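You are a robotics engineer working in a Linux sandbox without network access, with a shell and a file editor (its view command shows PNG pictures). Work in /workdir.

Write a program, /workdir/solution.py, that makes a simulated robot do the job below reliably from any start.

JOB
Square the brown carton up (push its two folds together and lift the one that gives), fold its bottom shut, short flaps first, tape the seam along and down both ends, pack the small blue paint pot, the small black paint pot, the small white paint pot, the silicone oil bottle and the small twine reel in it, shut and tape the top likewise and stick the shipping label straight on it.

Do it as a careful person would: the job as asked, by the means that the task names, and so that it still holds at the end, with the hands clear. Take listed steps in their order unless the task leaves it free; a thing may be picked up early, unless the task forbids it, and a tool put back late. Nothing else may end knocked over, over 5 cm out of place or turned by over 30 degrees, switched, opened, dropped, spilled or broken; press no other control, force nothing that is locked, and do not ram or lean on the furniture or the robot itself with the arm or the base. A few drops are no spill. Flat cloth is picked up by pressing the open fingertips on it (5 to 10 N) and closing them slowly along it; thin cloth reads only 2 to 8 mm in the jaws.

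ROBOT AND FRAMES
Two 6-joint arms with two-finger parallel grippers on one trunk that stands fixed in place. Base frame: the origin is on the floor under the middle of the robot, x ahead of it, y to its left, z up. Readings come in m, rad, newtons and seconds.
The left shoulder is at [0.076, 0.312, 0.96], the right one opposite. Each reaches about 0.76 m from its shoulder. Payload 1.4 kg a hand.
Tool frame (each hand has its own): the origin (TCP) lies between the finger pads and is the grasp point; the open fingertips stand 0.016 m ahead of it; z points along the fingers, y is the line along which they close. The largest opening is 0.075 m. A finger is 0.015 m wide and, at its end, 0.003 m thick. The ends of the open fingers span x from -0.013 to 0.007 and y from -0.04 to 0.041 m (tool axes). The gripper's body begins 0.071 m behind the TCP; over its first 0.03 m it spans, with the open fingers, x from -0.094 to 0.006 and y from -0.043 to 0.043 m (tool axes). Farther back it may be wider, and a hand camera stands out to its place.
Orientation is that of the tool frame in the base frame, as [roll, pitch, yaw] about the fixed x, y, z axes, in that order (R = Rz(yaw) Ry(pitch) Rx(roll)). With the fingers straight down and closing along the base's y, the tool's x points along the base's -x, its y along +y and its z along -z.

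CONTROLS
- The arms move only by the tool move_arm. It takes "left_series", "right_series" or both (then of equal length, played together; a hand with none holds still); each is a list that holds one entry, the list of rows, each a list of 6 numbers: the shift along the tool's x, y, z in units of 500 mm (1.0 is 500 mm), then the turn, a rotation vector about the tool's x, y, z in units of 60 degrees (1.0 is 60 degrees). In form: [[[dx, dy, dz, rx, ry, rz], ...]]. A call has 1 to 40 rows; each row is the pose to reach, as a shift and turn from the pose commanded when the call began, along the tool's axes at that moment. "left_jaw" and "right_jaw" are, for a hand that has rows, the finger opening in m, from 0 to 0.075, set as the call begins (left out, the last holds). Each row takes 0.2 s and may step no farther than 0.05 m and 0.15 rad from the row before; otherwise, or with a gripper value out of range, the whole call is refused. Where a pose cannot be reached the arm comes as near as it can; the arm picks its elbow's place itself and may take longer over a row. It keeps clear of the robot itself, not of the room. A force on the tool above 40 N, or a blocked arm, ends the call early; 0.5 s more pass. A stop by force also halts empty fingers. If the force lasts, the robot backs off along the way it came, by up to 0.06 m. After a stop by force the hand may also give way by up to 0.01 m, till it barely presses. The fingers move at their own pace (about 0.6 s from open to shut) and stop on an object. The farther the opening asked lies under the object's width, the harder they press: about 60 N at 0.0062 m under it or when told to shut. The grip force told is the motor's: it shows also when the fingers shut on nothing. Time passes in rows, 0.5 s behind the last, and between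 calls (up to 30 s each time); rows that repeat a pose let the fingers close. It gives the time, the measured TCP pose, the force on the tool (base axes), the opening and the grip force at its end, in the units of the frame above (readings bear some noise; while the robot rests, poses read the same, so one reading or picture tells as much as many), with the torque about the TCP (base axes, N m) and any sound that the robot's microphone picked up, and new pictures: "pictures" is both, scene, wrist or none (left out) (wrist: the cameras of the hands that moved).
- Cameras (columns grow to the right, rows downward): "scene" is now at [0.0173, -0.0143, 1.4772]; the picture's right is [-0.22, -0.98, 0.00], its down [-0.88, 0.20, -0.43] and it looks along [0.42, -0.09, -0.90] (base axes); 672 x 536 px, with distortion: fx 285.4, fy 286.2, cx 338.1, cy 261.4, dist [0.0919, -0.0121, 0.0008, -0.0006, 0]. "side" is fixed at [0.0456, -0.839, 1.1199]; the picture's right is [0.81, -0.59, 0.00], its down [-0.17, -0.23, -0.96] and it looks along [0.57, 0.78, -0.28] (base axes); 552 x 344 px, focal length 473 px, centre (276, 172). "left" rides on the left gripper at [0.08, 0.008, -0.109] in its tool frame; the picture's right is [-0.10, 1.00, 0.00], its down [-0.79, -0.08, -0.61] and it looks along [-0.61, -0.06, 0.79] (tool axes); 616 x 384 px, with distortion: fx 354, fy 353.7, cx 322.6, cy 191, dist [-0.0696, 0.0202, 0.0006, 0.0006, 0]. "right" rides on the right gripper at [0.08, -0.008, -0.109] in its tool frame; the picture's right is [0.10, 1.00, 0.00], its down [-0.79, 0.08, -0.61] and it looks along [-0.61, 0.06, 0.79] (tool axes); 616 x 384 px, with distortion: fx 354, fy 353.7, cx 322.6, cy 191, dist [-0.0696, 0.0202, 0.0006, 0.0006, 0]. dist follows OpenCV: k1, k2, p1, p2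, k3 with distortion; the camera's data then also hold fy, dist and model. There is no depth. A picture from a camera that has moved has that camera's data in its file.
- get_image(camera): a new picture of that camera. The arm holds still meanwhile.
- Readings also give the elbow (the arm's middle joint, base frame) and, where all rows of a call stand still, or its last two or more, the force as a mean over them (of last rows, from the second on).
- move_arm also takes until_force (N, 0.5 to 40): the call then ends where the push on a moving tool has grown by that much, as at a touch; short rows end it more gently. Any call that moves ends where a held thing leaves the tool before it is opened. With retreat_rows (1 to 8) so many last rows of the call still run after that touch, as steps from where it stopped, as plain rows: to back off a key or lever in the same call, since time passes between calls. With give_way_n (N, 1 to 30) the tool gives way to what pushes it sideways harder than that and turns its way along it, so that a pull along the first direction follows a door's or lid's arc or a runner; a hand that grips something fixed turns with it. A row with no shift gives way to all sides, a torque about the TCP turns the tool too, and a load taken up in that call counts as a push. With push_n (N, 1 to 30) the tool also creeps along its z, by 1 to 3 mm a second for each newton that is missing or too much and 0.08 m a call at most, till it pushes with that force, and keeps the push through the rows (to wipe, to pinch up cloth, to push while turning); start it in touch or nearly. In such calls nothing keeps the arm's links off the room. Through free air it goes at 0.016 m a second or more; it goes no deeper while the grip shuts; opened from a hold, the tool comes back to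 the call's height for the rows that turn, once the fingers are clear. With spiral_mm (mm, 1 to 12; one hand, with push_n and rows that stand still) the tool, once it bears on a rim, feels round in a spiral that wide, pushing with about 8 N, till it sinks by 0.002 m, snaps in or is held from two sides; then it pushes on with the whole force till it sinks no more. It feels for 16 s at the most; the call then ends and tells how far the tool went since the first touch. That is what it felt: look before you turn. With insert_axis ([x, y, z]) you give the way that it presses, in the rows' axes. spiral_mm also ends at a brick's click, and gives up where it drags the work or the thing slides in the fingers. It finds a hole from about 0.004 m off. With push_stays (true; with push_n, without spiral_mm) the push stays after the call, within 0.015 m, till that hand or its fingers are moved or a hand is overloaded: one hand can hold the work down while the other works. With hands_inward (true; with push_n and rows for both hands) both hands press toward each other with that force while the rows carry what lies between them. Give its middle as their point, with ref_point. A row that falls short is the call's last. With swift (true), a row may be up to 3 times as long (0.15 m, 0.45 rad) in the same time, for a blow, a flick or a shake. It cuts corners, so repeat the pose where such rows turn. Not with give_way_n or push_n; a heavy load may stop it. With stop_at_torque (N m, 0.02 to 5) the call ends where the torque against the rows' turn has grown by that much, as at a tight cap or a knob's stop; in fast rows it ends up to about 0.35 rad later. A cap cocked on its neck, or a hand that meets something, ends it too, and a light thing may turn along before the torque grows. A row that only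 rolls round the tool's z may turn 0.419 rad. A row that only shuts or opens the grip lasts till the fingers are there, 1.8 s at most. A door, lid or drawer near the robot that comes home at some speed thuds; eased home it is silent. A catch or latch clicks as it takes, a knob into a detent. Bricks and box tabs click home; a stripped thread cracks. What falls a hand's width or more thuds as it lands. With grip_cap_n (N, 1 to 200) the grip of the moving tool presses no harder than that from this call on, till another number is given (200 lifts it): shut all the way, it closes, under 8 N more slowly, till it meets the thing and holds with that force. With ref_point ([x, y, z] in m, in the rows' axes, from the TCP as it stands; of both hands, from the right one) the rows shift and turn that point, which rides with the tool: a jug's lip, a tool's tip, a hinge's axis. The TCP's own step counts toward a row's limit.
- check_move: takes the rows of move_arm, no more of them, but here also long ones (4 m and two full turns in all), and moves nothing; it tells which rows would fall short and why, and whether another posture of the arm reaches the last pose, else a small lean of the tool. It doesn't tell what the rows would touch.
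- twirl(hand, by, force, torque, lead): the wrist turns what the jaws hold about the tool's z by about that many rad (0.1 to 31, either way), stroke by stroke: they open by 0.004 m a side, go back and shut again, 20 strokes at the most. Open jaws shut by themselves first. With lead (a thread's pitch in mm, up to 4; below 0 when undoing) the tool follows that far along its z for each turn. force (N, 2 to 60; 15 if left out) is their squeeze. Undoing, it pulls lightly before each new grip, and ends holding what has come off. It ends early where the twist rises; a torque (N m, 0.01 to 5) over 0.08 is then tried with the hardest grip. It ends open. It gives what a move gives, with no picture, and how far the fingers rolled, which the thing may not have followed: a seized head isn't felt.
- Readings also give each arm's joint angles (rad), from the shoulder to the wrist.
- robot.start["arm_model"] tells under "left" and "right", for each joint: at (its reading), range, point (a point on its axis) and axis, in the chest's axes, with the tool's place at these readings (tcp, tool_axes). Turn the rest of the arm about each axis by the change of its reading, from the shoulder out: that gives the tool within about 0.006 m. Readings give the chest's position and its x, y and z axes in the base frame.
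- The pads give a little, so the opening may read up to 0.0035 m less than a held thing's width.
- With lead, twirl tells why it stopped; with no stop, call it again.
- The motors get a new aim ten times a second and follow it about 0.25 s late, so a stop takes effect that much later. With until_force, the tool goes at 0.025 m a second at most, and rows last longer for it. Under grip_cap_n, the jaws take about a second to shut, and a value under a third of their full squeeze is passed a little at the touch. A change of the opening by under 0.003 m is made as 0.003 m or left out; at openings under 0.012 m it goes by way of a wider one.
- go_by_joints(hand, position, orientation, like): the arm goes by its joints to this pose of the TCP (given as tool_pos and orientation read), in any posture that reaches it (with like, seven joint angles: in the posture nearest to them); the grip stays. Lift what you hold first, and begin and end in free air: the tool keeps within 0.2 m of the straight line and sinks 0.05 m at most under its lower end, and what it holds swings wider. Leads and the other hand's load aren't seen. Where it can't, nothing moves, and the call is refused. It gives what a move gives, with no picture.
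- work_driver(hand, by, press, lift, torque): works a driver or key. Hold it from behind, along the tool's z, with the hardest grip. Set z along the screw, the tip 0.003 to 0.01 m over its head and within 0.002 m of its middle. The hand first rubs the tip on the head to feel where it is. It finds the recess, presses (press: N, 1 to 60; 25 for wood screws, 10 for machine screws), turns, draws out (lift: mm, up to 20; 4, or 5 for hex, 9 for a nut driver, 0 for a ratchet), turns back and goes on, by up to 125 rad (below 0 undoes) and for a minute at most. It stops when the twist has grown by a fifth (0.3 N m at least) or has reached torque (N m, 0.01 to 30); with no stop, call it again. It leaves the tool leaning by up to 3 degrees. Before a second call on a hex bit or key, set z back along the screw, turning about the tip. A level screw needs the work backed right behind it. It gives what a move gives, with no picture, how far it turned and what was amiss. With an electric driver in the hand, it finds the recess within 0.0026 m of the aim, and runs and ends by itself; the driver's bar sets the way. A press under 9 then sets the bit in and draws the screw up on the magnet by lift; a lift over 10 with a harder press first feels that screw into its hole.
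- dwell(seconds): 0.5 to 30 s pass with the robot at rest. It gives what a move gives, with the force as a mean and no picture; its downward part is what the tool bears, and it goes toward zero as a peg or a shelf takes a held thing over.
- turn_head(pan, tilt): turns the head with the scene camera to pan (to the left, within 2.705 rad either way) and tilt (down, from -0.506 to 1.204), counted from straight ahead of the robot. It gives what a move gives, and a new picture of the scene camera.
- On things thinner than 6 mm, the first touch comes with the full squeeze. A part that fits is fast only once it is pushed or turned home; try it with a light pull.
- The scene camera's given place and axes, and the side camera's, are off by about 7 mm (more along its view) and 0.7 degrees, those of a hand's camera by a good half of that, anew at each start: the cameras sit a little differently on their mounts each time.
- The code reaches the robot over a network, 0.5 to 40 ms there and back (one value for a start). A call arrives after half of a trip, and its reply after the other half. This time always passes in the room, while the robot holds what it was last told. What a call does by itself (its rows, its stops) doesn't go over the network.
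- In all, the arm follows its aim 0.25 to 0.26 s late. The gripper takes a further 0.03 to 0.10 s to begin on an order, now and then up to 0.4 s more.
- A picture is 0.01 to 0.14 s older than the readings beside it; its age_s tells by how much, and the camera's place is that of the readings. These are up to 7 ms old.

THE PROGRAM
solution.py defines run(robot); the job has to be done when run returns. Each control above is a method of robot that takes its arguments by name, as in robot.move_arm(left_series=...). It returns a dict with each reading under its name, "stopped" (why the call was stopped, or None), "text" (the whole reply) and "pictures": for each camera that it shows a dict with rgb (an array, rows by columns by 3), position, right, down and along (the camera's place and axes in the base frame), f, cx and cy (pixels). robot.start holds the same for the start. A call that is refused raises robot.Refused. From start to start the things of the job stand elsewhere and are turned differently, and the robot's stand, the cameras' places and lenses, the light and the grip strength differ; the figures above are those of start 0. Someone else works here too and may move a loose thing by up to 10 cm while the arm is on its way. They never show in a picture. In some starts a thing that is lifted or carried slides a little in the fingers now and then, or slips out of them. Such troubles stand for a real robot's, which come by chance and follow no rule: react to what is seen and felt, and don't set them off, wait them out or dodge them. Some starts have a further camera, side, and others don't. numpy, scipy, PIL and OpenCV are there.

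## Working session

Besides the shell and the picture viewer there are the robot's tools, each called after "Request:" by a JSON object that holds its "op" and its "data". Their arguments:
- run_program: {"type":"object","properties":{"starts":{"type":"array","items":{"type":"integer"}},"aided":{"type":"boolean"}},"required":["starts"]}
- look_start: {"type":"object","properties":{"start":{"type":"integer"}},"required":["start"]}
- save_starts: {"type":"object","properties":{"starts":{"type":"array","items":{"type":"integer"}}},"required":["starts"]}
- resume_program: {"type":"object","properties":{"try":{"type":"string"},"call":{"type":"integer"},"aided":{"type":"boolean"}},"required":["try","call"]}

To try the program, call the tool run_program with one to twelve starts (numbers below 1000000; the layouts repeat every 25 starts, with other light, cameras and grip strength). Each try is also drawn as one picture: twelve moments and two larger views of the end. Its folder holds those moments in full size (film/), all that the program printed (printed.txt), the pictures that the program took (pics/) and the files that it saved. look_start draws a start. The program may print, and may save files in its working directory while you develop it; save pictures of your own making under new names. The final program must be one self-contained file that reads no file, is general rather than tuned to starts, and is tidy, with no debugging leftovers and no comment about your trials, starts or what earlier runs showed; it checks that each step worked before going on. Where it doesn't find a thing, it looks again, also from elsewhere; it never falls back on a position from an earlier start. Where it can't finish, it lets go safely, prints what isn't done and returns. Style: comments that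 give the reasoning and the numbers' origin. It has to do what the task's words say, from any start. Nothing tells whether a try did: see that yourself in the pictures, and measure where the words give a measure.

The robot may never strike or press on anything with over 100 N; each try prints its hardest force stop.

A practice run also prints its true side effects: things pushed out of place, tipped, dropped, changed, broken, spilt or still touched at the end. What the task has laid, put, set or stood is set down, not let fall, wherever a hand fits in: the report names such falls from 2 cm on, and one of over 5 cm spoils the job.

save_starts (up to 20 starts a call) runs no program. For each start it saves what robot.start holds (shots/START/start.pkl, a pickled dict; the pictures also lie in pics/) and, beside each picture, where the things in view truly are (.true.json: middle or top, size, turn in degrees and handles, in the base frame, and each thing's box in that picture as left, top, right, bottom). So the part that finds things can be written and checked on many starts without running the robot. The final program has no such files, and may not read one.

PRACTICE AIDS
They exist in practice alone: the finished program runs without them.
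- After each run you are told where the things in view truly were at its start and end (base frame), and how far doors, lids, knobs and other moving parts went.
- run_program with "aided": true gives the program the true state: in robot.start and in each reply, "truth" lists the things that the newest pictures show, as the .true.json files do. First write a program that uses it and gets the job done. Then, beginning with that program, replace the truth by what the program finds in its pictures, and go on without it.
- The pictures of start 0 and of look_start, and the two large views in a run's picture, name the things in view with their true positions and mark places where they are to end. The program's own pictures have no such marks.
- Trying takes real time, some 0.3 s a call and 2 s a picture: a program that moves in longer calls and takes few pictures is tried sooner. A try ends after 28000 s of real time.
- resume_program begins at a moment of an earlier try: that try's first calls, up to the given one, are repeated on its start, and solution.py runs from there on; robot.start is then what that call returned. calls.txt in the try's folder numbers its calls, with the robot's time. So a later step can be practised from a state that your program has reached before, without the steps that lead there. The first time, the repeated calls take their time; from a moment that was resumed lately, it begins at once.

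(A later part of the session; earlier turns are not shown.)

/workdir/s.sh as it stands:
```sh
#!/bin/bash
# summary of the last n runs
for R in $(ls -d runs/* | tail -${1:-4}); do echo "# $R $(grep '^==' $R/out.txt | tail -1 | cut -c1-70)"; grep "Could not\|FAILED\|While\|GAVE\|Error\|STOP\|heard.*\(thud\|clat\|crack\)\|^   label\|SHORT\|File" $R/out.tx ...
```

Request:
{"op": "run_program", "data": {"starts": [153,154,163,159,169,170,167,160,161,164,150,168], "aided": true}}

```text
start 153: the program ran to its end; ended at 1026 s after 557 calls; force stops 0; side effects: none; picture: runs/141_start153/film.png
truly, at the start (base frame, m): brown carton middle [0.37, -0.211, 0.742], turned -87.0 degrees; small blue paint pot middle [0.431, 0.11, 0.776], turned -114.0 degrees; brown carton inside top [0.326, -0.213, 0.821], turned -87.0 degrees; small black paint pot middle [0.41, 0.035, 0.776], turned -106.0 degrees; small white paint pot middle [0.389, -0.04, 0.776], turned -98.0 degrees; silicone oil bottle middle [0.345, 0.1, 0.783], turned -106.0 degrees; small twine reel middle [0.321, 0.013, 0.772], turned 74.0 degrees; shipping label middle [0.535, -0.023, 0.815], turned -99.0 degrees; brown carton left bottom flap middle [0.283, -0.188, 0.748], turned to 0.0 degrees (shut 90.0, open 0.0); brown carton front bottom flap middle [0.28, -0.216, 0.742], turned to 0.0 degrees (shut 90.0, open 0.0); brown carton left wall middle [0.369, -0.183, 0.748], turned to 2.0 degrees (shut 90.0, open 0.0); brown carton left top flap middle [0.455, -0.179, 0.748], turned to 0.0 degrees (shut 90.0, open 0.0); brown carton back bottom flap middle [0.289, -0.37, 0.751], turned to 0.0 degrees (shut 90.0, open 0.0); brown carton front top flap middle [0.46, -0.206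, 0.742], turned to 0.0 degrees (shut 90.0, open 0.0); brown carton back wall middle [0.379, -0.365, 0.751], turned to 178.0 degrees (shut 90.0, open 0.0); brown carton right bottom flap middle [0.294, -0.398, 0.744], turned to -0.0 degrees (shut 90.0, open 0.0)
truly, at the end (base frame, m): brown carton middle [0.537, -0.235, 0.869], turned 90.0 degrees; small blue paint pot middle [0.431, 0.11, 0.776], turned -114.0 degrees; brown carton inside top [0.458, -0.236, 0.914], turned 90.0 degrees; small black paint pot middle [0.41, 0.035, 0.776], turned -106.0 degrees; small white paint pot middle [0.389, -0.04, 0.776], turned -98.0 degrees; silicone oil bottle middle [0.345, 0.1, 0.783], turned -106.0 degrees; small twine reel middle [0.321, 0.013, 0.772], turned 74.0 degrees; shipping label middle [0.535, -0.023, 0.815], turned -99.0 degrees
truly, parts that move: brown carton left bottom flap turns from 90 (shut) to 0 (open) degrees: 0 at the start, 0 to 172 on the way, 98.6 at the end; brown carton front bottom flap turns from 90 (shut) to 0 (open) degrees: 0 at the start, -8.6 to 90.6 on the way, 90.5 at the end; brown carton left wall turns from 90 (shut) to 0 (open) degrees: 2 at the start, 2 to 96.7 on the way, 88.3 at the end; brown carton left top flap turns from 90 (shut) to 0 (open) degrees: 0 at the start, 0 to 1 on the way, 0.7 at the end; brown carton back bottom flap turns from 90 (shut) to 0 (open) degrees: 0 at the start, -19.7 to 90.5 on the way, 90.4 at the end; brown carton front top flap turns from 90 (shut) to 0 (open) degrees: 0 at the start, -3.2 to 3.3 on the way, 0.4 at the end; brown carton back wall turns from 90 (shut) to 0 (open) degrees: 178 at the start, 45 to 178 on the way, 91.7 at the end; brown carton right bottom flap turns from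 90 (shut) to 0 (open) degrees: -0 at the start, -0.1 to 169.5 on the way, 95.4 at the end

start 154: the program ran to its end; ended at 1443 s after 835 calls; force stops 0; side effects: none; picture: runs/141_start154/film.png
truly, at the start (base frame, m): brown carton middle [0.462, -0.194, 0.742], turned -63.0 degrees; small blue paint pot middle [0.445, 0.182, 0.776], turned -81.0 degrees; brown carton inside top [0.423, -0.214, 0.821], turned -63.0 degrees; small black paint pot middle [0.468, 0.108, 0.776], turned -73.0 degrees; small white paint pot middle [0.492, 0.033, 0.776], turned -65.0 degrees; silicone oil bottle middle [0.379, 0.127, 0.783], turned -73.0 degrees; small twine reel middle [0.405, 0.041, 0.772], turned 107.0 degrees; shipping label middle [0.613, 0.079, 0.815], turned -84.0 degrees; brown carton left bottom flap middle [0.373, -0.209, 0.748], turned to 0.0 degrees (shut 90.0, open 0.0); brown carton front bottom flap middle [0.382, -0.235, 0.742], turned to 0.0 degrees (shut 90.0, open 0.0); brown carton left wall middle [0.45, -0.169, 0.748], turned to 2.0 degrees (shut 90.0, open 0.0); brown carton left top flap middle [0.526, -0.129, 0.748], turned to 0.0 degrees (shut 90.0, open 0.0); brown carton front top flap middle [0.542, -0.152, 0.742], turned to 0.0 degrees (shut 90.0, open 0.0); brown carton back bottom flap middle [0.454, -0.373, 0.751], turned to 0.0 degrees (shut 90.0, open 0.0); order board middle [0.428, 0.095, 0.743], turned -73.0 degrees; brown carton back wall middle [0.534, -0.331, 0.751], turned to 178.0 degrees (shut 90.0, open 0.0)
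truly, at the end (base frame, m): brown carton middle [0.388, -0.228, 0.792], turned 97.0 degrees; small blue paint pot middle [0.519, -0.288, 0.777], turned -143.0 degrees; brown carton inside top [0.467, -0.219, 0.748], turned 97.0 degrees; small black paint pot middle [0.441, -0.299, 0.777], turned -164.0 degrees; small white paint pot middle [0.518, 0.145, 0.761], turned 101.0 degrees; silicone oil bottle middle [0.376, 0.127, 0.783], turned -73.0 degrees; small twine reel middle [0.4, 0.071, 0.772], turned 107.0 degrees; shipping label middle [0.613, 0.079, 0.815], turned -84.0 degrees; red tape gun middle [0.352, -0.714, 0.769], turned 2.0 degrees
truly, parts that move: brown carton left bottom flap turns from 90 (shut) to 0 (open) degrees: 0 at the start, 0 to 171.7 on the way, 90 at the end; brown carton front bottom flap turns from 90 (shut) to 0 (open) degrees: 0 at the start, -10.8 to 90.5 on the way, 90.3 at the end; brown carton left wall turns from 90 (shut) to 0 (open) degrees: 2 at the start, 2 to 96.4 on the way, 87.7 at the end; brown carton left top flap turns from 90 (shut) to 0 (open) degrees: 0 at the start, -1.2 to 0 on the way, -0.8 at the end; brown carton front top flap turns from 90 (shut) to 0 (open) degrees: 0 at the start, -0.9 to 3.1 on the way, 1 at the end; brown carton back bottom flap turns from 90 (shut) to 0 (open) degrees: 0 at the start, -30.2 to 90.5 on the way, 90.1 at the end; brown carton back wall turns from 90 (shut) to 0 (open) degrees: 178 at the start, 45 to 178 on the way, 92.3 at the end; brown carton back top flap turns from 90 (shut) to 0 (open) degrees: 0 at the start, -12.8 to 1.9 on the way, -4 at the end

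start 163: the program ran to its end; ended at 1813 s after 1096 calls; force stops 0; side effects: none; picture: runs/141_start163/film.png
truly, at the start (base frame, m): brown carton middle [0.408, -0.153, 0.742], turned -74.0 degrees; small blue paint pot middle [0.433, 0.242, 0.776], turned -91.0 degrees; brown carton inside top [0.365, -0.165, 0.821], turned -74.0 degrees; small black paint pot middle [0.443, 0.164, 0.776], turned -83.0 degrees; small white paint pot middle [0.453, 0.087, 0.776], turned -75.0 degrees; silicone oil bottle middle [0.358, 0.199, 0.783], turned -83.0 degrees; small twine reel middle [0.37, 0.11, 0.772], turned 97.0 degrees; shipping label middle [0.566, 0.128, 0.815], turned -100.0 degrees; brown carton left bottom flap middle [0.318, -0.15, 0.748], turned to 0.0 degrees (shut 90.0, open 0.0); brown carton front bottom flap middle [0.322, -0.177, 0.742], turned to 0.0 degrees (shut 90.0, open 0.0); brown carton left wall middle [0.401, -0.126, 0.748], turned to 2.0 degrees (shut 90.0, open 0.0); brown carton left top flap middle [0.484, -0.103, 0.748], turned to 0.0 degrees (shut 90.0, open 0.0); brown carton front top flap middle [0.495, -0.128, 0.742], turned to 0.0 degrees (shut 90.0, open 0.0); brown carton back bottom flap middle [0.364, -0.326, 0.751], turned to 0.0 degrees (shut 90.0, open 0.0); order board middle [0.402, 0.159, 0.743], turned -83.0 degrees; brown carton back wall middle [0.45, -0.302, 0.751], turned to 178.0 degrees (shut 90.0, open 0.0)
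truly, at the end (base frame, m): brown carton middle [0.535, -0.232, 0.792], turned -92.0 degrees; small blue paint pot middle [0.409, -0.15, 0.777], turned 2.0 degrees; brown carton inside top [0.456, -0.229, 0.748], turned -92.0 degrees; small black paint pot middle [0.489, -0.15, 0.777], turned 45.0 degrees; small white paint pot middle [0.421, -0.221, 0.775], turned 46.0 degrees; silicone oil bottle middle [0.469, -0.187, 0.784], turned 22.0 degrees; small twine reel middle [0.481, -0.235, 0.769], turned -135.0 degrees; shipping label middle [0.437, -0.228, 0.845], turned 177.0 degrees
truly, parts that move: brown carton left bottom flap turns from 90 (shut) to 0 (open) degrees: 0 at the start, 0 to 172 on the way, 89.7 at the end; brown carton front bottom flap turns from 90 (shut) to 0 (open) degrees: 0 at the start, -5.6 to 90.5 on the way, 90 at the end; brown carton left wall turns from 90 (shut) to 0 (open) degrees: 2 at the start, 2 to 135 on the way, 87.7 at the end; brown carton left top flap turns from 90 (shut) to 0 (open) degrees: 0 at the start, -0.1 to 102.8 on the way, 89.9 at the end; brown carton front top flap turns from 90 (shut) to 0 (open) degrees: 0 at the start, -4.7 to 90.6 on the way, 90.1 at the end; brown carton back bottom flap turns from 90 (shut) to 0 (open) degrees: 0 at the start, -26.3 to 90.5 on the way, 90 at the end; brown carton back wall turns from 90 (shut) to 0 (open) degrees: 178 at the start, 45 to 178 on the way, 92.3 at the end; brown carton back top flap turns from 90 (shut) to 0 (open) degrees: 0 at the start, -7.4 to 90.3 on the way, 90.2 at the end

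start 159: the program ran to its end; ended at 1713 s after 1025 calls; force stops 0; side effects: none; picture: runs/141_start159/film.png
truly, at the start (base frame, m): brown carton middle [0.49, -0.248, 0.742], turned -97.0 degrees; small blue paint pot middle [0.492, 0.117, 0.776], turned -97.0 degrees; brown carton inside top [0.446, -0.242, 0.821], turned -97.0 degrees; small black paint pot middle [0.493, 0.039, 0.776], turned -89.0 degrees; small white paint pot middle [0.495, -0.039, 0.776], turned -81.0 degrees; silicone oil bottle middle [0.412, 0.083, 0.783], turned -89.0 degrees; small twine reel middle [0.414, -0.007, 0.772], turned 91.0 degrees; shipping label middle [0.604, -0.026, 0.815], turned -94.0 degrees; brown carton left bottom flap middle [0.408, -0.209, 0.748], turned to 0.0 degrees (shut 90.0, open 0.0); brown carton front bottom flap middle [0.401, -0.236, 0.742], turned to 0.0 degrees (shut 90.0, open 0.0); brown carton left wall middle [0.494, -0.22, 0.748], turned to 2.0 degrees (shut 90.0, open 0.0); brown carton back bottom flap middle [0.381, -0.389, 0.751], turned to 0.0 degrees (shut 90.0, open 0.0); brown carton right bottom flap middle [0.381, -0.417, 0.744], turned to -0.0 degrees (shut 90.0, open 0.0); brown carton back wall middle [0.47, -0.401, 0.751], turned to 178.0 degrees (shut 90.0, open 0.0); brown carton left top flap middle [0.579, -0.231, 0.748], turned to 0.0 degrees (shut 90.0, open 0.0); brown carton front top flap middle [0.58, -0.259, 0.742], turned to 0.0 degrees (shut 90.0, open 0.0)
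truly, at the end (base frame, m): brown carton middle [0.524, -0.229, 0.792], turned -94.0 degrees; small blue paint pot middle [0.406, -0.145, 0.777], turned -7.0 degrees; brown carton inside top [0.445, -0.223, 0.748], turned -94.0 degrees; small black paint pot middle [0.486, -0.15, 0.777], turned 33.0 degrees; small white paint pot middle [0.404, -0.221, 0.773], turned 36.0 degrees; silicone oil bottle middle [0.461, -0.186, 0.784], turned 13.0 degrees; small twine reel middle [0.487, -0.224, 0.769], turned -105.0 degrees; shipping label middle [0.421, -0.222, 0.845], turned 176.0 degrees
truly, parts that move: brown carton left bottom flap turns from 90 (shut) to 0 (open) degrees: 0 at the start, 0 to 172 on the way, 89.7 at the end; brown carton front bottom flap turns from 90 (shut) to 0 (open) degrees: 0 at the start, -5.7 to 90.6 on the way, 90 at the end; brown carton left wall turns from 90 (shut) to 0 (open) degrees: 2 at the start, 2 to 95 on the way, 87.7 at the end; brown carton back bottom flap turns from 90 (shut) to 0 (open) degrees: 0 at the start, -27.3 to 90.5 on the way, 90 at the end; brown carton right bottom flap turns from 90 (shut) to 0 (open) degrees: -0 at the start, -0 to 172 on the way, 93.9 at the end; brown carton back wall turns from 90 (shut) to 0 (open) degrees: 178 at the start, 45 to 178 on the way, 92.3 at the end; brown carton left top flap turns from 90 (shut) to 0 (open) degrees: 0 at the start, -1.3 to 102.1 on the way, 89.9 at the end; brown carton front top flap turns from 90 (shut) to 0 (open) degrees: 0 at the start, -5.1 to 90.5 on the way, 90.2 at the end

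start 169: the program ran to its end; ended at 1687 s after 1003 calls; force stops 0; side effects: none; picture: runs/141_start169/film.png
truly, at the start (base frame, m): small blue paint pot middle [0.306, -0.103, 0.776], turned 74.0 degrees; brown carton inside top [0.405, -0.283, 0.821], turned -85.0 degrees; small black paint pot middle [0.317, -0.025, 0.776], turned 82.0 degrees; small white paint pot middle [0.328, 0.052, 0.776], turned 90.0 degrees; silicone oil bottle middle [0.39, -0.081, 0.783], turned 82.0 degrees; small twine reel middle [0.403, 0.008, 0.772], turned -98.0 degrees; shipping label middle [0.551, -0.015, 0.815], turned -75.0 degrees; brown carton left bottom flap middle [0.361, -0.26, 0.748], turned to 0.0 degrees (shut 90.0, open 0.0); brown carton front bottom flap middle [0.36, -0.288, 0.742], turned to 0.0 degrees (shut 90.0, open 0.0); brown carton left wall middle [0.447, -0.252, 0.748], turned to 2.0 degrees (shut 90.0, open 0.0); brown carton back bottom flap middle [0.374, -0.442, 0.751], turned to 0.0 degrees (shut 90.0, open 0.0); brown carton right bottom flap middle [0.381, -0.469, 0.744], turned to -0.0 degrees (shut 90.0, open 0.0); brown carton left top flap middle [0.533, -0.243, 0.748], turned to 0.0 degrees (shut 90.0, open 0.0); brown carton back wall middle [0.464, -0.433, 0.751], turned to 178.0 degrees (shut 90.0, open 0.0); order board middle [0.359, -0.031, 0.743], turned 82.0 degrees; brown carton front top flap middle [0.539, -0.271, 0.742], turned to 0.0 degrees (shut 90.0, open 0.0)
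truly, at the end (base frame, m): brown carton middle [0.481, -0.286, 0.792], turned -91.0 degrees; small blue paint pot middle [0.36, -0.218, 0.777], turned -118.0 degrees; brown carton inside top [0.401, -0.284, 0.748], turned -91.0 degrees; small black paint pot middle [0.449, -0.218, 0.777], turned -82.0 degrees; small white paint pot middle [0.364, -0.282, 0.773], turned -111.0 degrees; silicone oil bottle middle [0.416, -0.25, 0.784], turned -69.0 degrees; small twine reel middle [0.443, -0.287, 0.769], turned 64.0 degrees; shipping label middle [0.371, -0.28, 0.845], turned 180.0 degrees
truly, parts that move: brown carton left bottom flap turns from 90 (shut) to 0 (open) degrees: 0 at the start, 0 to 168.4 on the way, 89.7 at the end; brown carton front bottom flap turns from 90 (shut) to 0 (open) degrees: 0 at the start, -7.9 to 90.3 on the way, 90 at the end; brown carton left wall turns from 90 (shut) to 0 (open) degrees: 2 at the start, 2 to 93.6 on the way, 87.5 at the end; brown carton back bottom flap turns from 90 (shut) to 0 (open) degrees: 0 at the start, -30.9 to 90.5 on the way, 90 at the end; brown carton right bottom flap turns from 90 (shut) to 0 (open) degrees: -0 at the start, -0.2 to 171.2 on the way, 92.6 at the end; brown carton left top flap turns from 90 (shut) to 0 (open) degrees: 0 at the start, 0 to 101.9 on the way, 89.8 at the end; brown carton back wall turns from 90 (shut) to 0 (open) degrees: 178 at the start, 45 to 178 on the way, 92.5 at the end; brown carton front top flap turns from 90 (shut) to 0 (open) degrees: 0 at the start, -4.8 to 90.5 on the way, 90.1 at the end

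start 170: the program ran to its end; ended at 1784 s after 1066 calls; force stops 0; side effects: none; picture: runs/141_start170/film.png
truly, at the start (base frame, m): small blue paint pot middle [0.383, 0.133, 0.776], turned -89.0 degrees; brown carton inside top [0.433, -0.204, 0.821], turned -118.0 degrees; small black paint pot middle [0.396, 0.056, 0.776], turned -81.0 degrees; small white paint pot middle [0.408, -0.021, 0.776], turned -73.0 degrees; silicone oil bottle middle [0.31, 0.088, 0.783], turned -81.0 degrees; small twine reel middle [0.324, -0.001, 0.772], turned 99.0 degrees; shipping label middle [0.516, 0.001, 0.815], turned -87.0 degrees; brown carton front bottom flap middle [0.393, -0.183, 0.742], turned to 0.0 degrees (shut 90.0, open 0.0); brown carton left bottom flap middle [0.409, -0.16, 0.748], turned to 0.0 degrees (shut 90.0, open 0.0); brown carton back bottom flap middle [0.321, -0.32, 0.751], turned to 0.0 degrees (shut 90.0, open 0.0); brown carton right bottom flap middle [0.311, -0.346, 0.744], turned to -0.0 degrees (shut 90.0, open 0.0); brown carton left wall middle [0.485, -0.2, 0.748], turned to 2.0 degrees (shut 90.0, open 0.0); order board middle [0.354, 0.049, 0.743], turned -81.0 degrees; brown carton back wall middle [0.4, -0.362, 0.751], turned to 178.0 degrees (shut 90.0, open 0.0); brown carton right wall middle [0.387, -0.386, 0.744], turned to 2.0 degrees (shut 90.0, open 0.0); label feeder middle [0.542, 0.002, 0.777], turned -87.0 degrees
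truly, at the end (base frame, m): brown carton middle [0.53, -0.229, 0.792], turned -91.0 degrees; small blue paint pot middle [0.411, -0.155, 0.777], turned 16.0 degrees; brown carton inside top [0.451, -0.227, 0.748], turned -91.0 degrees; small black paint pot middle [0.488, -0.156, 0.777], turned 41.0 degrees; small white paint pot middle [0.412, -0.227, 0.773], turned 38.0 degrees; silicone oil bottle middle [0.467, -0.193, 0.784], turned 59.0 degrees; small twine reel middle [0.481, -0.235, 0.769], turned -65.0 degrees; shipping label middle [0.425, -0.229, 0.845], turned 179.0 degrees
truly, parts that move: brown carton front bottom flap turns from 90 (shut) to 0 (open) degrees: 0 at the start, -7.4 to 90.5 on the way, 90 at the end; brown carton left bottom flap turns from 90 (shut) to 0 (open) degrees: 0 at the start, 0 to 171.6 on the way, 89.7 at the end; brown carton back bottom flap turns from 90 (shut) to 0 (open) degrees: 0 at the start, -32.7 to 90.5 on the way, 90 at the end; brown carton right bottom flap turns from 90 (shut) to 0 (open) degrees: -0 at the start, -0.1 to 170.3 on the way, 90 at the end; brown carton left wall turns from 90 (shut) to 0 (open) degrees: 2 at the start, 2 to 92.9 on the way, 87.7 at the end; brown carton back wall turns from 90 (shut) to 0 (open) degrees: 178 at the start, 45 to 178 on the way, 92.3 at the end; brown carton right wall turns from 90 (shut) to 0 (open) degrees: 2 at the start, 2 to 135 on the way, 87.7 at the end; brown carton left top flap turns from 90 (shut) to 0 (open) degrees: 0 at the start, -0.2 to 102.1 on the way, 89.9 at the end

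start 167: the program ran to its end; ended at 1406 s after 762 calls; force stops 0; side effects: none; picture: runs/141_start167/film.png
truly, at the start (base frame, m): small blue paint pot middle [0.447, -0.011, 0.776], turned 87.0 degrees; brown carton inside top [0.48, -0.235, 0.821], turned -87.0 degrees; small black paint pot middle [0.44, 0.066, 0.776], turned 95.0 degrees; small white paint pot middle [0.433, 0.144, 0.776], turned 103.0 degrees; silicone oil bottle middle [0.524, 0.029, 0.783], turned 95.0 degrees; small twine reel middle [0.516, 0.118, 0.772], turned -85.0 degrees; shipping label middle [0.666, 0.014, 0.815], turned -94.0 degrees; brown carton left bottom flap middle [0.437, -0.209, 0.748], turned to 0.0 degrees (shut 90.0, open 0.0); brown carton front bottom flap middle [0.434, -0.237, 0.742], turned to 0.0 degrees (shut 90.0, open 0.0); brown carton left wall middle [0.523, -0.205, 0.748], turned to 2.0 degrees (shut 90.0, open 0.0); brown carton back bottom flap middle [0.442, -0.392, 0.751], turned to 0.0 degrees (shut 90.0, open 0.0); brown carton right bottom flap middle [0.448, -0.419, 0.744], turned to -0.0 degrees (shut 90.0, open 0.0); order board middle [0.482, 0.07, 0.743], turned 95.0 degrees; brown carton left top flap middle [0.609, -0.2, 0.748], turned to 0.0 degrees (shut 90.0, open 0.0); brown carton back wall middle [0.532, -0.387, 0.751], turned to 178.0 degrees (shut 90.0, open 0.0); brown carton front top flap middle [0.614, -0.227, 0.742], turned to 0.0 degrees (shut 90.0, open 0.0)
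truly, at the end (base frame, m): brown carton middle [0.405, -0.221, 0.792], turned 92.0 degrees; small blue paint pot middle [0.523, -0.293, 0.777], turned 75.0 degrees; brown carton inside top [0.484, -0.218, 0.748], turned 92.0 degrees; small black paint pot middle [0.452, -0.29, 0.777], turned 69.0 degrees; small white paint pot middle [0.521, -0.219, 0.774], turned 22.0 degrees; silicone oil bottle middle [0.447, 0.028, 0.762], turned -125.0 degrees; small twine reel middle [0.516, 0.118, 0.772], turned -85.0 degrees; shipping label middle [0.666, 0.014, 0.815], turned -94.0 degrees
truly, parts that move: brown carton left bottom flap turns from 90 (shut) to 0 (open) degrees: 0 at the start, 0 to 169.7 on the way, 90 at the end; brown carton front bottom flap turns from 90 (shut) to 0 (open) degrees: 0 at the start, -5.5 to 90.6 on the way, 90.3 at the end; brown carton left wall turns from 90 (shut) to 0 (open) degrees: 2 at the start, 2 to 94.6 on the way, 88 at the end; brown carton back bottom flap turns from 90 (shut) to 0 (open) degrees: 0 at the start, -28.3 to 90.5 on the way, 90.1 at the end; brown carton right bottom flap turns from 90 (shut) to 0 (open) degrees: -0 at the start, -0.9 to 170.5 on the way, 92.9 at the end; brown carton left top flap turns from 90 (shut) to 0 (open) degrees: 0 at the start, -1.2 to 1.2 on the way, 0.2 at the end; brown carton back wall turns from 90 (shut) to 0 (open) degrees: 178 at the start, 45 to 178 on the way, 92 at the end; brown carton front top flap turns from 90 (shut) to 0 (open) degrees: 0 at the start, -0.6 to 2.6 on the way, 1 at the end

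start 160: the program ran to its end; ended at 1986 s after 1153 calls; force stops 2, the hardest at 40 N; side effects: none; picture: runs/141_start160/film.png
truly, at the start (base frame, m): brown carton middle [0.441, -0.098, 0.742], turned -95.0 degrees; small blue paint pot middle [0.412, 0.273, 0.776], turned -98.0 degrees; brown carton inside top [0.397, -0.095, 0.821], turned -95.0 degrees; small black paint pot middle [0.412, 0.195, 0.776], turned -90.0 degrees; small white paint pot middle [0.412, 0.117, 0.776], turned -82.0 degrees; silicone oil bottle middle [0.332, 0.24, 0.783], turned -90.0 degrees; small twine reel middle [0.332, 0.15, 0.772], turned 90.0 degrees; shipping label middle [0.539, 0.19, 0.815], turned -90.0 degrees; order board middle [0.37, 0.195, 0.743], turned -90.0 degrees; brown carton left bottom flap middle [0.358, -0.064, 0.748], turned to 0.0 degrees (shut 90.0, open 0.0); brown carton front bottom flap middle [0.351, -0.091, 0.742], turned to 0.0 degrees (shut 90.0, open 0.0); brown carton left wall middle [0.444, -0.071, 0.748], turned to 2.0 degrees (shut 90.0, open 0.0); brown carton back bottom flap middle [0.339, -0.245, 0.751], turned to 0.0 degrees (shut 90.0, open 0.0); brown carton right bottom flap middle [0.34, -0.273, 0.744], turned to -0.0 degrees (shut 90.0, open 0.0); label feeder middle [0.565, 0.19, 0.777], turned -90.0 degrees; brown carton back wall middle [0.429, -0.253, 0.751], turned to 178.0 degrees (shut 90.0, open 0.0)
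truly, at the end (base frame, m): small blue paint pot middle [0.4, -0.163, 0.777], turned 24.0 degrees; brown carton inside top [0.454, -0.23, 0.748], turned -83.0 degrees; small black paint pot middle [0.486, -0.146, 0.777], turned 45.0 degrees; small white paint pot middle [0.417, -0.236, 0.773], turned 38.0 degrees; silicone oil bottle middle [0.462, -0.185, 0.784], turned 11.0 degrees; small twine reel middle [0.494, -0.22, 0.769], turned -155.0 degrees; shipping label middle [0.427, -0.236, 0.845], turned -174.0 degrees
truly, parts that move: brown carton left bottom flap turns from 90 (shut) to 0 (open) degrees: 0 at the start, 0 to 168.9 on the way, 89.7 at the end; brown carton front bottom flap turns from 90 (shut) to 0 (open) degrees: 0 at the start, -9.7 to 90.5 on the way, 90 at the end; brown carton left wall turns from 90 (shut) to 0 (open) degrees: 2 at the start, 2 to 135 on the way, 87.7 at the end; brown carton back bottom flap turns from 90 (shut) to 0 (open) degrees: 0 at the start, -24.6 to 90.5 on the way, 90 at the end; brown carton right bottom flap turns from 90 (shut) to 0 (open) degrees: -0 at the start, -0 to 169.1 on the way, 93 at the end; brown carton back wall turns from 90 (shut) to 0 (open) degrees: 178 at the start, 45 to 178 on the way, 92.3 at the end; brown carton left top flap turns from 90 (shut) to 0 (open) degrees: 0 at the start, 0 to 102.9 on the way, 89.9 at the end; brown carton right wall turns from 90 (shut) to 0 (open) degrees: 2 at the start, 2 to 135 on the way, 87.7 at the end

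start 161: the program ran to its end; ended at 1628 s after 982 calls; force stops 0; side effects: none; picture: runs/141_start161/film.png
truly, at the start (base frame, m): brown carton middle [0.435, -0.218, 0.742], turned -90.0 degrees; small blue paint pot middle [0.353, 0.063, 0.776], turned -8.0 degrees; brown carton inside top [0.391, -0.218, 0.821], turned -90.0 degrees; small black paint pot middle [0.431, 0.063, 0.776], turned 0.0 degrees; small white paint pot middle [0.509, 0.063, 0.776], turned 8.0 degrees; silicone oil bottle middle [0.386, -0.017, 0.783], turned 0.0 degrees; small twine reel middle [0.476, -0.017, 0.772], turned -180.0 degrees; shipping label middle [0.606, 0.055, 0.815], turned -96.0 degrees; brown carton left bottom flap middle [0.349, -0.191, 0.748], turned to 0.0 degrees (shut 90.0, open 0.0); brown carton front bottom flap middle [0.345, -0.218, 0.742], turned to 0.0 degrees (shut 90.0, open 0.0); brown carton left wall middle [0.435, -0.19, 0.748], turned to 2.0 degrees (shut 90.0, open 0.0); brown carton back bottom flap middle [0.346, -0.373, 0.751], turned to 0.0 degrees (shut 90.0, open 0.0); brown carton right bottom flap middle [0.35, -0.401, 0.744], turned to -0.0 degrees (shut 90.0, open 0.0); brown carton back wall middle [0.436, -0.373, 0.751], turned to 178.0 degrees (shut 90.0, open 0.0); brown carton left top flap middle [0.521, -0.19, 0.748], turned to 0.0 degrees (shut 90.0, open 0.0); brown carton right wall middle [0.436, -0.401, 0.744], turned to 2.0 degrees (shut 90.0, open 0.0)
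truly, at the end (base frame, m): brown carton middle [0.513, -0.221, 0.792], turned -92.0 degrees; small blue paint pot middle [0.392, -0.147, 0.777], turned 124.0 degrees; brown carton inside top [0.433, -0.218, 0.748], turned -92.0 degrees; small black paint pot middle [0.482, -0.15, 0.777], turned 127.0 degrees; small white paint pot middle [0.403, -0.216, 0.773], turned 124.0 degrees; silicone oil bottle middle [0.452, -0.179, 0.784], turned 117.0 degrees; small twine reel middle [0.474, -0.224, 0.769], turned -47.0 degrees; shipping label middle [0.411, -0.218, 0.845], turned 176.0 degrees
truly, parts that move: brown carton left bottom flap turns from 90 (shut) to 0 (open) degrees: 0 at the start, 0 to 170.1 on the way, 89.7 at the end; brown carton front bottom flap turns from 90 (shut) to 0 (open) degrees: 0 at the start, -6 to 90.4 on the way, 90 at the end; brown carton left wall turns from 90 (shut) to 0 (open) degrees: 2 at the start, 2 to 95 on the way, 87.5 at the end; brown carton back bottom flap turns from 90 (shut) to 0 (open) degrees: 0 at the start, -27.8 to 90.5 on the way, 90 at the end; brown carton right bottom flap turns from 90 (shut) to 0 (open) degrees: -0 at the start, -1.1 to 172 on the way, 95.5 at the end; brown carton back wall turns from 90 (shut) to 0 (open) degrees: 178 at the start, 45 to 178 on the way, 92.5 at the end; brown carton left top flap turns from 90 (shut) to 0 (open) degrees: 0 at the start, -0.1 to 101.7 on the way, 90 at the end; brown carton right wall turns from 90 (shut) to 0 (open) degrees: 2 at the start, 2 to 135 on the way, 87.5 at the end

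start 164: the program ran to its end; ended at 1764 s after 1086 calls; force stops 0; side effects: none; picture: runs/141_start164/film.png
truly, at the start (base frame, m): brown carton middle [0.512, -0.195, 0.742], turned -65.0 degrees; small blue paint pot middle [0.477, 0.077, 0.776], turned 102.0 degrees; brown carton inside top [0.471, -0.213, 0.821], turned -65.0 degrees; small black paint pot middle [0.451, 0.15, 0.776], turned 110.0 degrees; small white paint pot middle [0.424, 0.224, 0.776], turned 118.0 degrees; silicone oil bottle middle [0.541, 0.135, 0.783], turned 110.0 degrees; small twine reel middle [0.511, 0.22, 0.772], turned -70.0 degrees; shipping label middle [0.673, 0.076, 0.815], turned -106.0 degrees; brown carton left bottom flap middle [0.422, -0.206, 0.748], turned to 0.0 degrees (shut 90.0, open 0.0); brown carton front bottom flap middle [0.43, -0.232, 0.742], turned to 0.0 degrees (shut 90.0, open 0.0); brown carton left wall middle [0.5, -0.169, 0.748], turned to 2.0 degrees (shut 90.0, open 0.0); brown carton left top flap middle [0.578, -0.133, 0.748], turned to 0.0 degrees (shut 90.0, open 0.0); brown carton back bottom flap middle [0.495, -0.373, 0.751], turned to 0.0 degrees (shut 90.0, open 0.0); brown carton front top flap middle [0.593, -0.157, 0.742], turned to 0.0 degrees (shut 90.0, open 0.0); brown carton right bottom flap middle [0.51, -0.396, 0.744], turned to -0.0 degrees (shut 90.0, open 0.0); brown carton back wall middle [0.576, -0.335, 0.751], turned to 178.0 degrees (shut 90.0, open 0.0)
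truly, at the end (base frame, m): small blue paint pot middle [0.44, -0.153, 0.777], turned -143.0 degrees; brown carton inside top [0.478, -0.225, 0.748], turned -87.0 degrees; small black paint pot middle [0.51, -0.147, 0.777], turned -134.0 degrees; small white paint pot middle [0.439, -0.227, 0.773], turned -151.0 degrees; silicone oil bottle middle [0.49, -0.19, 0.784], turned -141.0 degrees; small twine reel middle [0.519, -0.219, 0.769], turned 35.0 degrees; shipping label middle [0.464, -0.231, 0.846], turned -179.0 degrees
truly, parts that move: brown carton left bottom flap turns from 90 (shut) to 0 (open) degrees: 0 at the start, 0 to 171.1 on the way, 89.7 at the end; brown carton front bottom flap turns from 90 (shut) to 0 (open) degrees: 0 at the start, -4.4 to 90.4 on the way, 90 at the end; brown carton left wall turns from 90 (shut) to 0 (open) degrees: 2 at the start, 2 to 135 on the way, 87.5 at the end; brown carton left top flap turns from 90 (shut) to 0 (open) degrees: 0 at the start, -0.1 to 102.1 on the way, 90 at the end; brown carton back bottom flap turns from 90 (shut) to 0 (open) degrees: 0 at the start, -24.9 to 90.4 on the way, 90 at the end; brown carton front top flap turns from 90 (shut) to 0 (open) degrees: 0 at the start, -5.2 to 90.4 on the way, 90.2 at the end; brown carton right bottom flap turns from 90 (shut) to 0 (open) degrees: -0 at the start, -0 to 169.5 on the way, 89.7 at the end; brown carton back wall turns from 90 (shut) to 0 (open) degrees: 178 at the start, 45 to 178 on the way, 92.5 at the end

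start 150: the program ran to its end; ended at 1889 s after 1135 calls; force stops 1, the hardest at 40 N; side effects: none; picture: runs/141_start150/film.png
truly, at the start (base frame, m): brown carton middle [0.503, -0.131, 0.742], turned -96.0 degrees; small blue paint pot middle [0.487, 0.254, 0.776], turned -89.0 degrees; brown carton inside top [0.459, -0.126, 0.821], turned -96.0 degrees; small black paint pot middle [0.499, 0.177, 0.776], turned -81.0 degrees; small white paint pot middle [0.512, 0.1, 0.776], turned -73.0 degrees; silicone oil bottle middle [0.413, 0.209, 0.783], turned -81.0 degrees; small twine reel middle [0.427, 0.12, 0.772], turned 99.0 degrees; shipping label middle [0.621, 0.033, 0.815], turned -87.0 degrees; brown carton left bottom flap middle [0.42, -0.094, 0.748], turned to 0.0 degrees (shut 90.0, open 0.0); brown carton front bottom flap middle [0.414, -0.121, 0.742], turned to 0.0 degrees (shut 90.0, open 0.0); brown carton back bottom flap middle [0.397, -0.275, 0.751], turned to 0.0 degrees (shut 90.0, open 0.0); brown carton left wall middle [0.506, -0.103, 0.748], turned to 2.0 degrees (shut 90.0, open 0.0); brown carton right bottom flap middle [0.398, -0.303, 0.744], turned to -0.0 degrees (shut 90.0, open 0.0); brown carton back wall middle [0.487, -0.285, 0.751], turned to 178.0 degrees (shut 90.0, open 0.0); brown carton right wall middle [0.484, -0.313, 0.744], turned to 2.0 degrees (shut 90.0, open 0.0); brown carton left top flap middle [0.592, -0.112, 0.748], turned to 0.0 degrees (shut 90.0, open 0.0)
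truly, at the end (base frame, m): small blue paint pot middle [0.409, -0.162, 0.777], turned 4.0 degrees; brown carton inside top [0.463, -0.234, 0.748], turned -87.0 degrees; small black paint pot middle [0.492, -0.155, 0.777], turned 55.0 degrees; small white paint pot middle [0.423, -0.235, 0.773], turned 46.0 degrees; silicone oil bottle middle [0.47, -0.193, 0.784], turned 16.0 degrees; small twine reel middle [0.497, -0.232, 0.769], turned -150.0 degrees; shipping label middle [0.443, -0.235, 0.845], turned -177.0 degrees
truly, parts that move: brown carton left bottom flap turns from 90 (shut) to 0 (open) degrees: 0 at the start, 0 to 170.3 on the way, 89.7 at the end; brown carton front bottom flap turns from 90 (shut) to 0 (open) degrees: 0 at the start, -5.1 to 90.6 on the way, 90 at the end; brown carton back bottom flap turns from 90 (shut) to 0 (open) degrees: 0 at the start, -29.2 to 90.6 on the way, 90 at the end; brown carton left wall turns from 90 (shut) to 0 (open) degrees: 2 at the start, 2 to 95.4 on the way, 87.7 at the end; brown carton right bottom flap turns from 90 (shut) to 0 (open) degrees: -0 at the start, -0.4 to 172 on the way, 95.6 at the end; brown carton back wall turns from 90 (shut) to 0 (open) degrees: 178 at the start, 45 to 178 on the way, 92.3 at the end; brown carton right wall turns from 90 (shut) to 0 (open) degrees: 2 at the start, 2 to 135 on the way, 87.7 at the end; brown carton left top flap turns from 90 (shut) to 0 (open) degrees: 0 at the start, 0 to 102.5 on the way, 89.9 at the end

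start 168: the program ran to its end; ended at 1070 s after 652 calls; force stops 0; side effects: pk blue on the floor; pk blue was dropped, not set down; picture: runs/141_start168/film.png
truly, at the start (base frame, m): brown carton middle [0.511, -0.14, 0.742], turned -92.0 degrees; small blue paint pot middle [0.512, 0.173, 0.776], turned -98.0 degrees; brown carton inside top [0.466, -0.139, 0.821], turned -92.0 degrees; small black paint pot middle [0.512, 0.095, 0.776], turned -90.0 degrees; small white paint pot middle [0.512, 0.017, 0.776], turned -82.0 degrees; silicone oil bottle middle [0.432, 0.14, 0.783], turned -90.0 degrees; small twine reel middle [0.432, 0.05, 0.772], turned 90.0 degrees; shipping label middle [0.639, 0.09, 0.815], turned -90.0 degrees; brown carton left bottom flap middle [0.425, -0.11, 0.748], turned to 0.0 degrees (shut 90.0, open 0.0); brown carton front bottom flap middle [0.421, -0.138, 0.742], turned to -0.0 degrees (shut 90.0, open 0.0); brown carton back bottom flap middle [0.416, -0.292, 0.751], turned to 0.0 degrees (shut 90.0, open 0.0); brown carton left wall middle [0.512, -0.113, 0.748], turned to 2.0 degrees (shut 90.0, open 0.0); brown carton right bottom flap middle [0.419, -0.32, 0.744], turned to -0.0 degrees (shut 90.0, open 0.0); brown carton back wall middle [0.506, -0.295, 0.751], turned to 178.0 degrees (shut 90.0, open 0.0); brown carton right wall middle [0.505, -0.323, 0.744], turned to 2.0 degrees (shut 90.0, open 0.0); order board middle [0.47, 0.095, 0.743], turned -90.0 degrees
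truly, at the end (base frame, m): brown carton middle [0.4, -0.231, 0.792], turned 95.0 degrees; small blue paint pot middle [0.347, 0.169, 0.022], turned 147.0 degrees; brown carton inside top [0.479, -0.224, 0.748], turned 95.0 degrees; small black paint pot middle [0.512, 0.095, 0.776], turned -90.0 degrees; small white paint pot middle [0.512, 0.017, 0.776], turned -82.0 degrees; silicone oil bottle middle [0.432, 0.14, 0.783], turned -90.0 degrees; small twine reel middle [0.432, 0.05, 0.772], turned 90.0 degrees; shipping label middle [0.639, 0.09, 0.815], turned -90.0 degrees; red tape gun middle [0.38, -0.712, 0.769], turned 6.0 degrees
truly, parts that move: brown carton left bottom flap turns from 90 (shut) to 0 (open) degrees: 0 at the start, 0 to 170.9 on the way, 94.8 at the end; brown carton front bottom flap turns from 90 (shut) to 0 (open) degrees: -0 at the start, -6.1 to 90.5 on the way, 90.4 at the end; brown carton back bottom flap turns from 90 (shut) to 0 (open) degrees: 0 at the start, -30.5 to 90.5 on the way, 90.2 at the end; brown carton left wall turns from 90 (shut) to 0 (open) degrees: 2 at the start, 2 to 96.3 on the way, 87.6 at the end; brown carton right bottom flap turns from 90 (shut) to 0 (open) degrees: -0 at the start, -1.3 to 169.3 on the way, 94.2 at the end; brown carton back wall turns from 90 (shut) to 0 (open) degrees: 178 at the start, 45 to 178 on the way, 92.4 at the end; brown carton right wall turns from 90 (shut) to 0 (open) degrees: 2 at the start, 2 to 135 on the way, 87.6 at the end; brown carton left top flap turns from 90 (shut) to 0 (open) degrees: 0 at the start, 0 to 0.4 on the way, 0.4 at the end
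```

```bash
cd /workdir; N=10 W=150 ./s.sh 12
```

```text
# runs/141_start150 == 1135 t1889 (1446s) DONE
    STOP 76 ['left', 'right'] stopped in row 4 (right hand): the force on the tool passed its limit at 40 N (the reading
Could not square the carton up: a move ended early: stopped in row 4 (right hand): the force on the tool passed its limit at 40 N (the readings are fr
FAILED 76 ['square_up:1886', 'push_folds:1851', 'play:521']
    DEV 286 left 102mm 16deg [-0.01  0.1   0.05  0.11  0.11 -0.  ] 1 STOP
    SHORT 813 right hand out of reach, approached as far as the arm can row 1 (row 1: the arm can't take that pose from this posture; short by 0.0 m a
   label [ 3. -4.] 1.5
# runs/141_start153 == 387 t734 (657s) tape the second half of the bottom seam
    heard 447 thud
    DEV 447 right 378mm 102deg [-0.78  0.38  0.08  0.25 -0.49  0.92] 37 STOP
Could not tape the second half of the bottom seam: a move ended early: stopped in row 20 (right hand): the held thing left the tool; the commanded pos
FAILED 447 ['tape_half:2240', 'put_gun:1500', 'travel:467', 'play:521']
Could not tape the second half of the bottom seam: the fingers missed the gun's handle.
FAILED 468 ['tape_half:2212', 'move_gun:1784', 'carry_gun:1698', 'take_gun:1448']
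Could not tape the second half of the bottom seam: the fingers missed the gun's handle.
FAILED 489 ['tape_half:2212', 'move_gun:1784', 'carry_gun:1698', 'take_gun:1448']
Could not tape the second half of the bottom seam: the fingers missed the gun's handle.
FAILED 510 ['tape_half:2212', 'move_gun:1784', 'carry_gun:1698', 'take_gun:1448']
# runs/141_start154 == 693 t1209 (977s) pack the white paint pot
Could not square the carton up: the carton is not to be seen.
FAILED 107 ['square_up:1889', 'locate_lying:1302', 'track:1283', 'find:1269']
Could not square the carton up: the left fingertips have missed the fold.
FAILED 119 ['square_up:1886', 'push_folds:1855']
Could not square the carton up: the left fingertips have missed the fold.
FAILED 136 ['square_up:1886', 'push_folds:1855']
    DEV 301 left 769mm 66deg [ 2.01  0.23 -0.05 -0.89 -0.27  1.53] 29 STOP
    DEV 305 left 763mm 64deg [ 1.96  0.21 -0.05 -0.87 -0.25  1.51] 29 STOP
    DEV 307 left 760mm 63deg [ 1.93  0.18 -0.04 -0.84 -0.23  1.49] 29 STOP
    DEV 616 right 267mm 28deg [-0.49 -0.33  0.33  0.05  0.12 -0.03] 14 STOP
# runs/141_start159 == 1025 t1712 (1308s) DONE
    DEV 230 left 737mm 71deg [ 1.87  0.27 -0.12 -0.81 -0.42  1.3 ] 30 STOP
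    DEV 262 left 102mm 5deg [ 0.04 -0.17 -0.11  0.32  0.07  0.07] 12 STOP
   label [2. 1.] 0.5
# runs/141_start160 == 1153 t1986 (1594s) DONE
    STOP 76 ['left', 'right'] stopped in row 4 (right hand): the force on the tool passed its limit at 40 N (the reading
Could not square the carton up: a move ended early: stopped in row 4 (right hand): the force on the tool passed its limit at 40 N (the readings are fr
FAILED 76 ['square_up:1886', 'push_folds:1851', 'play:521']
    STOP 92 ['left', 'right'] stopped in row 4 (right hand): the force on the tool passed its limit at 40 N (the reading
Could not square the carton up: a move ended early: stopped in row 4 (right hand): the force on the tool passed its limit at 40 N (the readings are fr
FAILED 92 ['square_up:1886', 'push_folds:1851', 'play:521']
   label [0. 4.] -0.6
# runs/141_start161 == 982 t1628 (1287s) DONE
   label [ 2. -1.] -0.7
# runs/141_start163 == 1096 t1813 (1371s) DONE
    STOP 304 ['right'] stopped in row 1 (right hand): the arm was blocked (hand on something outside); the comman
    DEV 304 right 101mm 19deg [ 0.01  0.04  0.06  0.23  0.01 -0.  ] 1 STOP
    SHORT 399 right hand out of reach, approached as far as the arm can row 8 (row 8: joint 4 at its end (1 is at the shoulder); short by 0.004 m and 
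   label [ 3. -4.] -2.4
# runs/141_start164 == 1086 t1764 (1362s) DONE
   label [-2. -9.] -0.8
# runs/141_start167 == 582 t1012 (785s) pack the oil bottle
Could not pack the oil bottle: the fingers missed the oil bottle.
FAILED 596 ['<lambda>:2621', 'pack:2350', 'take_item:2298']
Could not pack the oil bottle: the fingers missed the oil bottle.
FAILED 635 ['<lambda>:2621', 'pack:2350', 'take_item:2298']
Could not pack the oil bottle: the fingers missed the oil bottle.
FAILED 664 ['<lambda>:2621', 'pack:2350', 'take_item:2298']
Could not pack the oil bottle: the fingers missed the oil bottle.
FAILED 696 ['<lambda>:2621', 'pack:2350', 'take_item:2298']
Could not pack the oil bottle: the fingers missed the oil bottle.
FAILED 728 ['<lambda>:2621', 'pack:2350', 'take_item:2298']
# runs/141_start168 == 535 t893 (733s) pack the blue paint pot
Could not pack the blue paint pot: a move ended early: stopped in row 5 (left hand): the held thing left the tool; the commanded pose is now the measu
FAILED 548 ['<lambda>:2621', 'pack:2349', 'relay:2335', 'take_item:2303', 'go:445', 'play:521']
    heard 589 thud
    DEV 589 right 330mm 40deg [-0.69 -0.28  0.19  0.04  0.1   0.  ] 15 STOP
Could not pack the blue paint pot: a move ended early: stopped in row 4 (right hand): the held thing left the tool; the commanded pose is now the meas
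FAILED 589 ['<lambda>:2621', 'pack:2365', 'approach:1289', '<lambda>:2366', 'travel:467', 'play:521']
Could not pack the blue paint pot: the blue paint pot is not to be seen.
FAILED 605 ['<lambda>:2621', 'pack:2347', 'locate_item:1321', 'track:1283', 'find:1269']
Could not pack the blue paint pot: the blue paint pot is not to be seen.
FAILED 620 ['<lambda>:2621', 'pack:2347', 'locate_item:1321', 'track:1283', 'find:1269']
# runs/141_start169 == 1003 t1687 (1357s) DONE
    DEV 229 left 831mm 65deg [ 2.12  0.38 -0.28 -0.86 -0.11  1.66] 35 STOP
    DEV 231 left 829mm 65deg [ 2.11  0.38 -0.28 -0.85 -0.11  1.65] 35 STOP
    DEV 239 left 816mm 63deg [ 2.04  0.34 -0.29 -0.84 -0.12  1.6 ] 35 STOP
   label [7. 9.] 0.8
# runs/141_start170 == 1066 t1784 (1360s) DONE
    STOP 298 ['right'] stopped in row 1 (right hand): the arm was blocked (hand on something outside); the comman
    DEV 298 right 109mm 21deg [-0.01  0.04  0.06  0.27 -0.01  0.  ] 1 STOP
    SHORT 537 right hand out of reach, approached as far as the arm can row 1 (row 1: the arm can't take that pose from this posture; short by 0.0 m a
   label [1. 4.] 1.0
```

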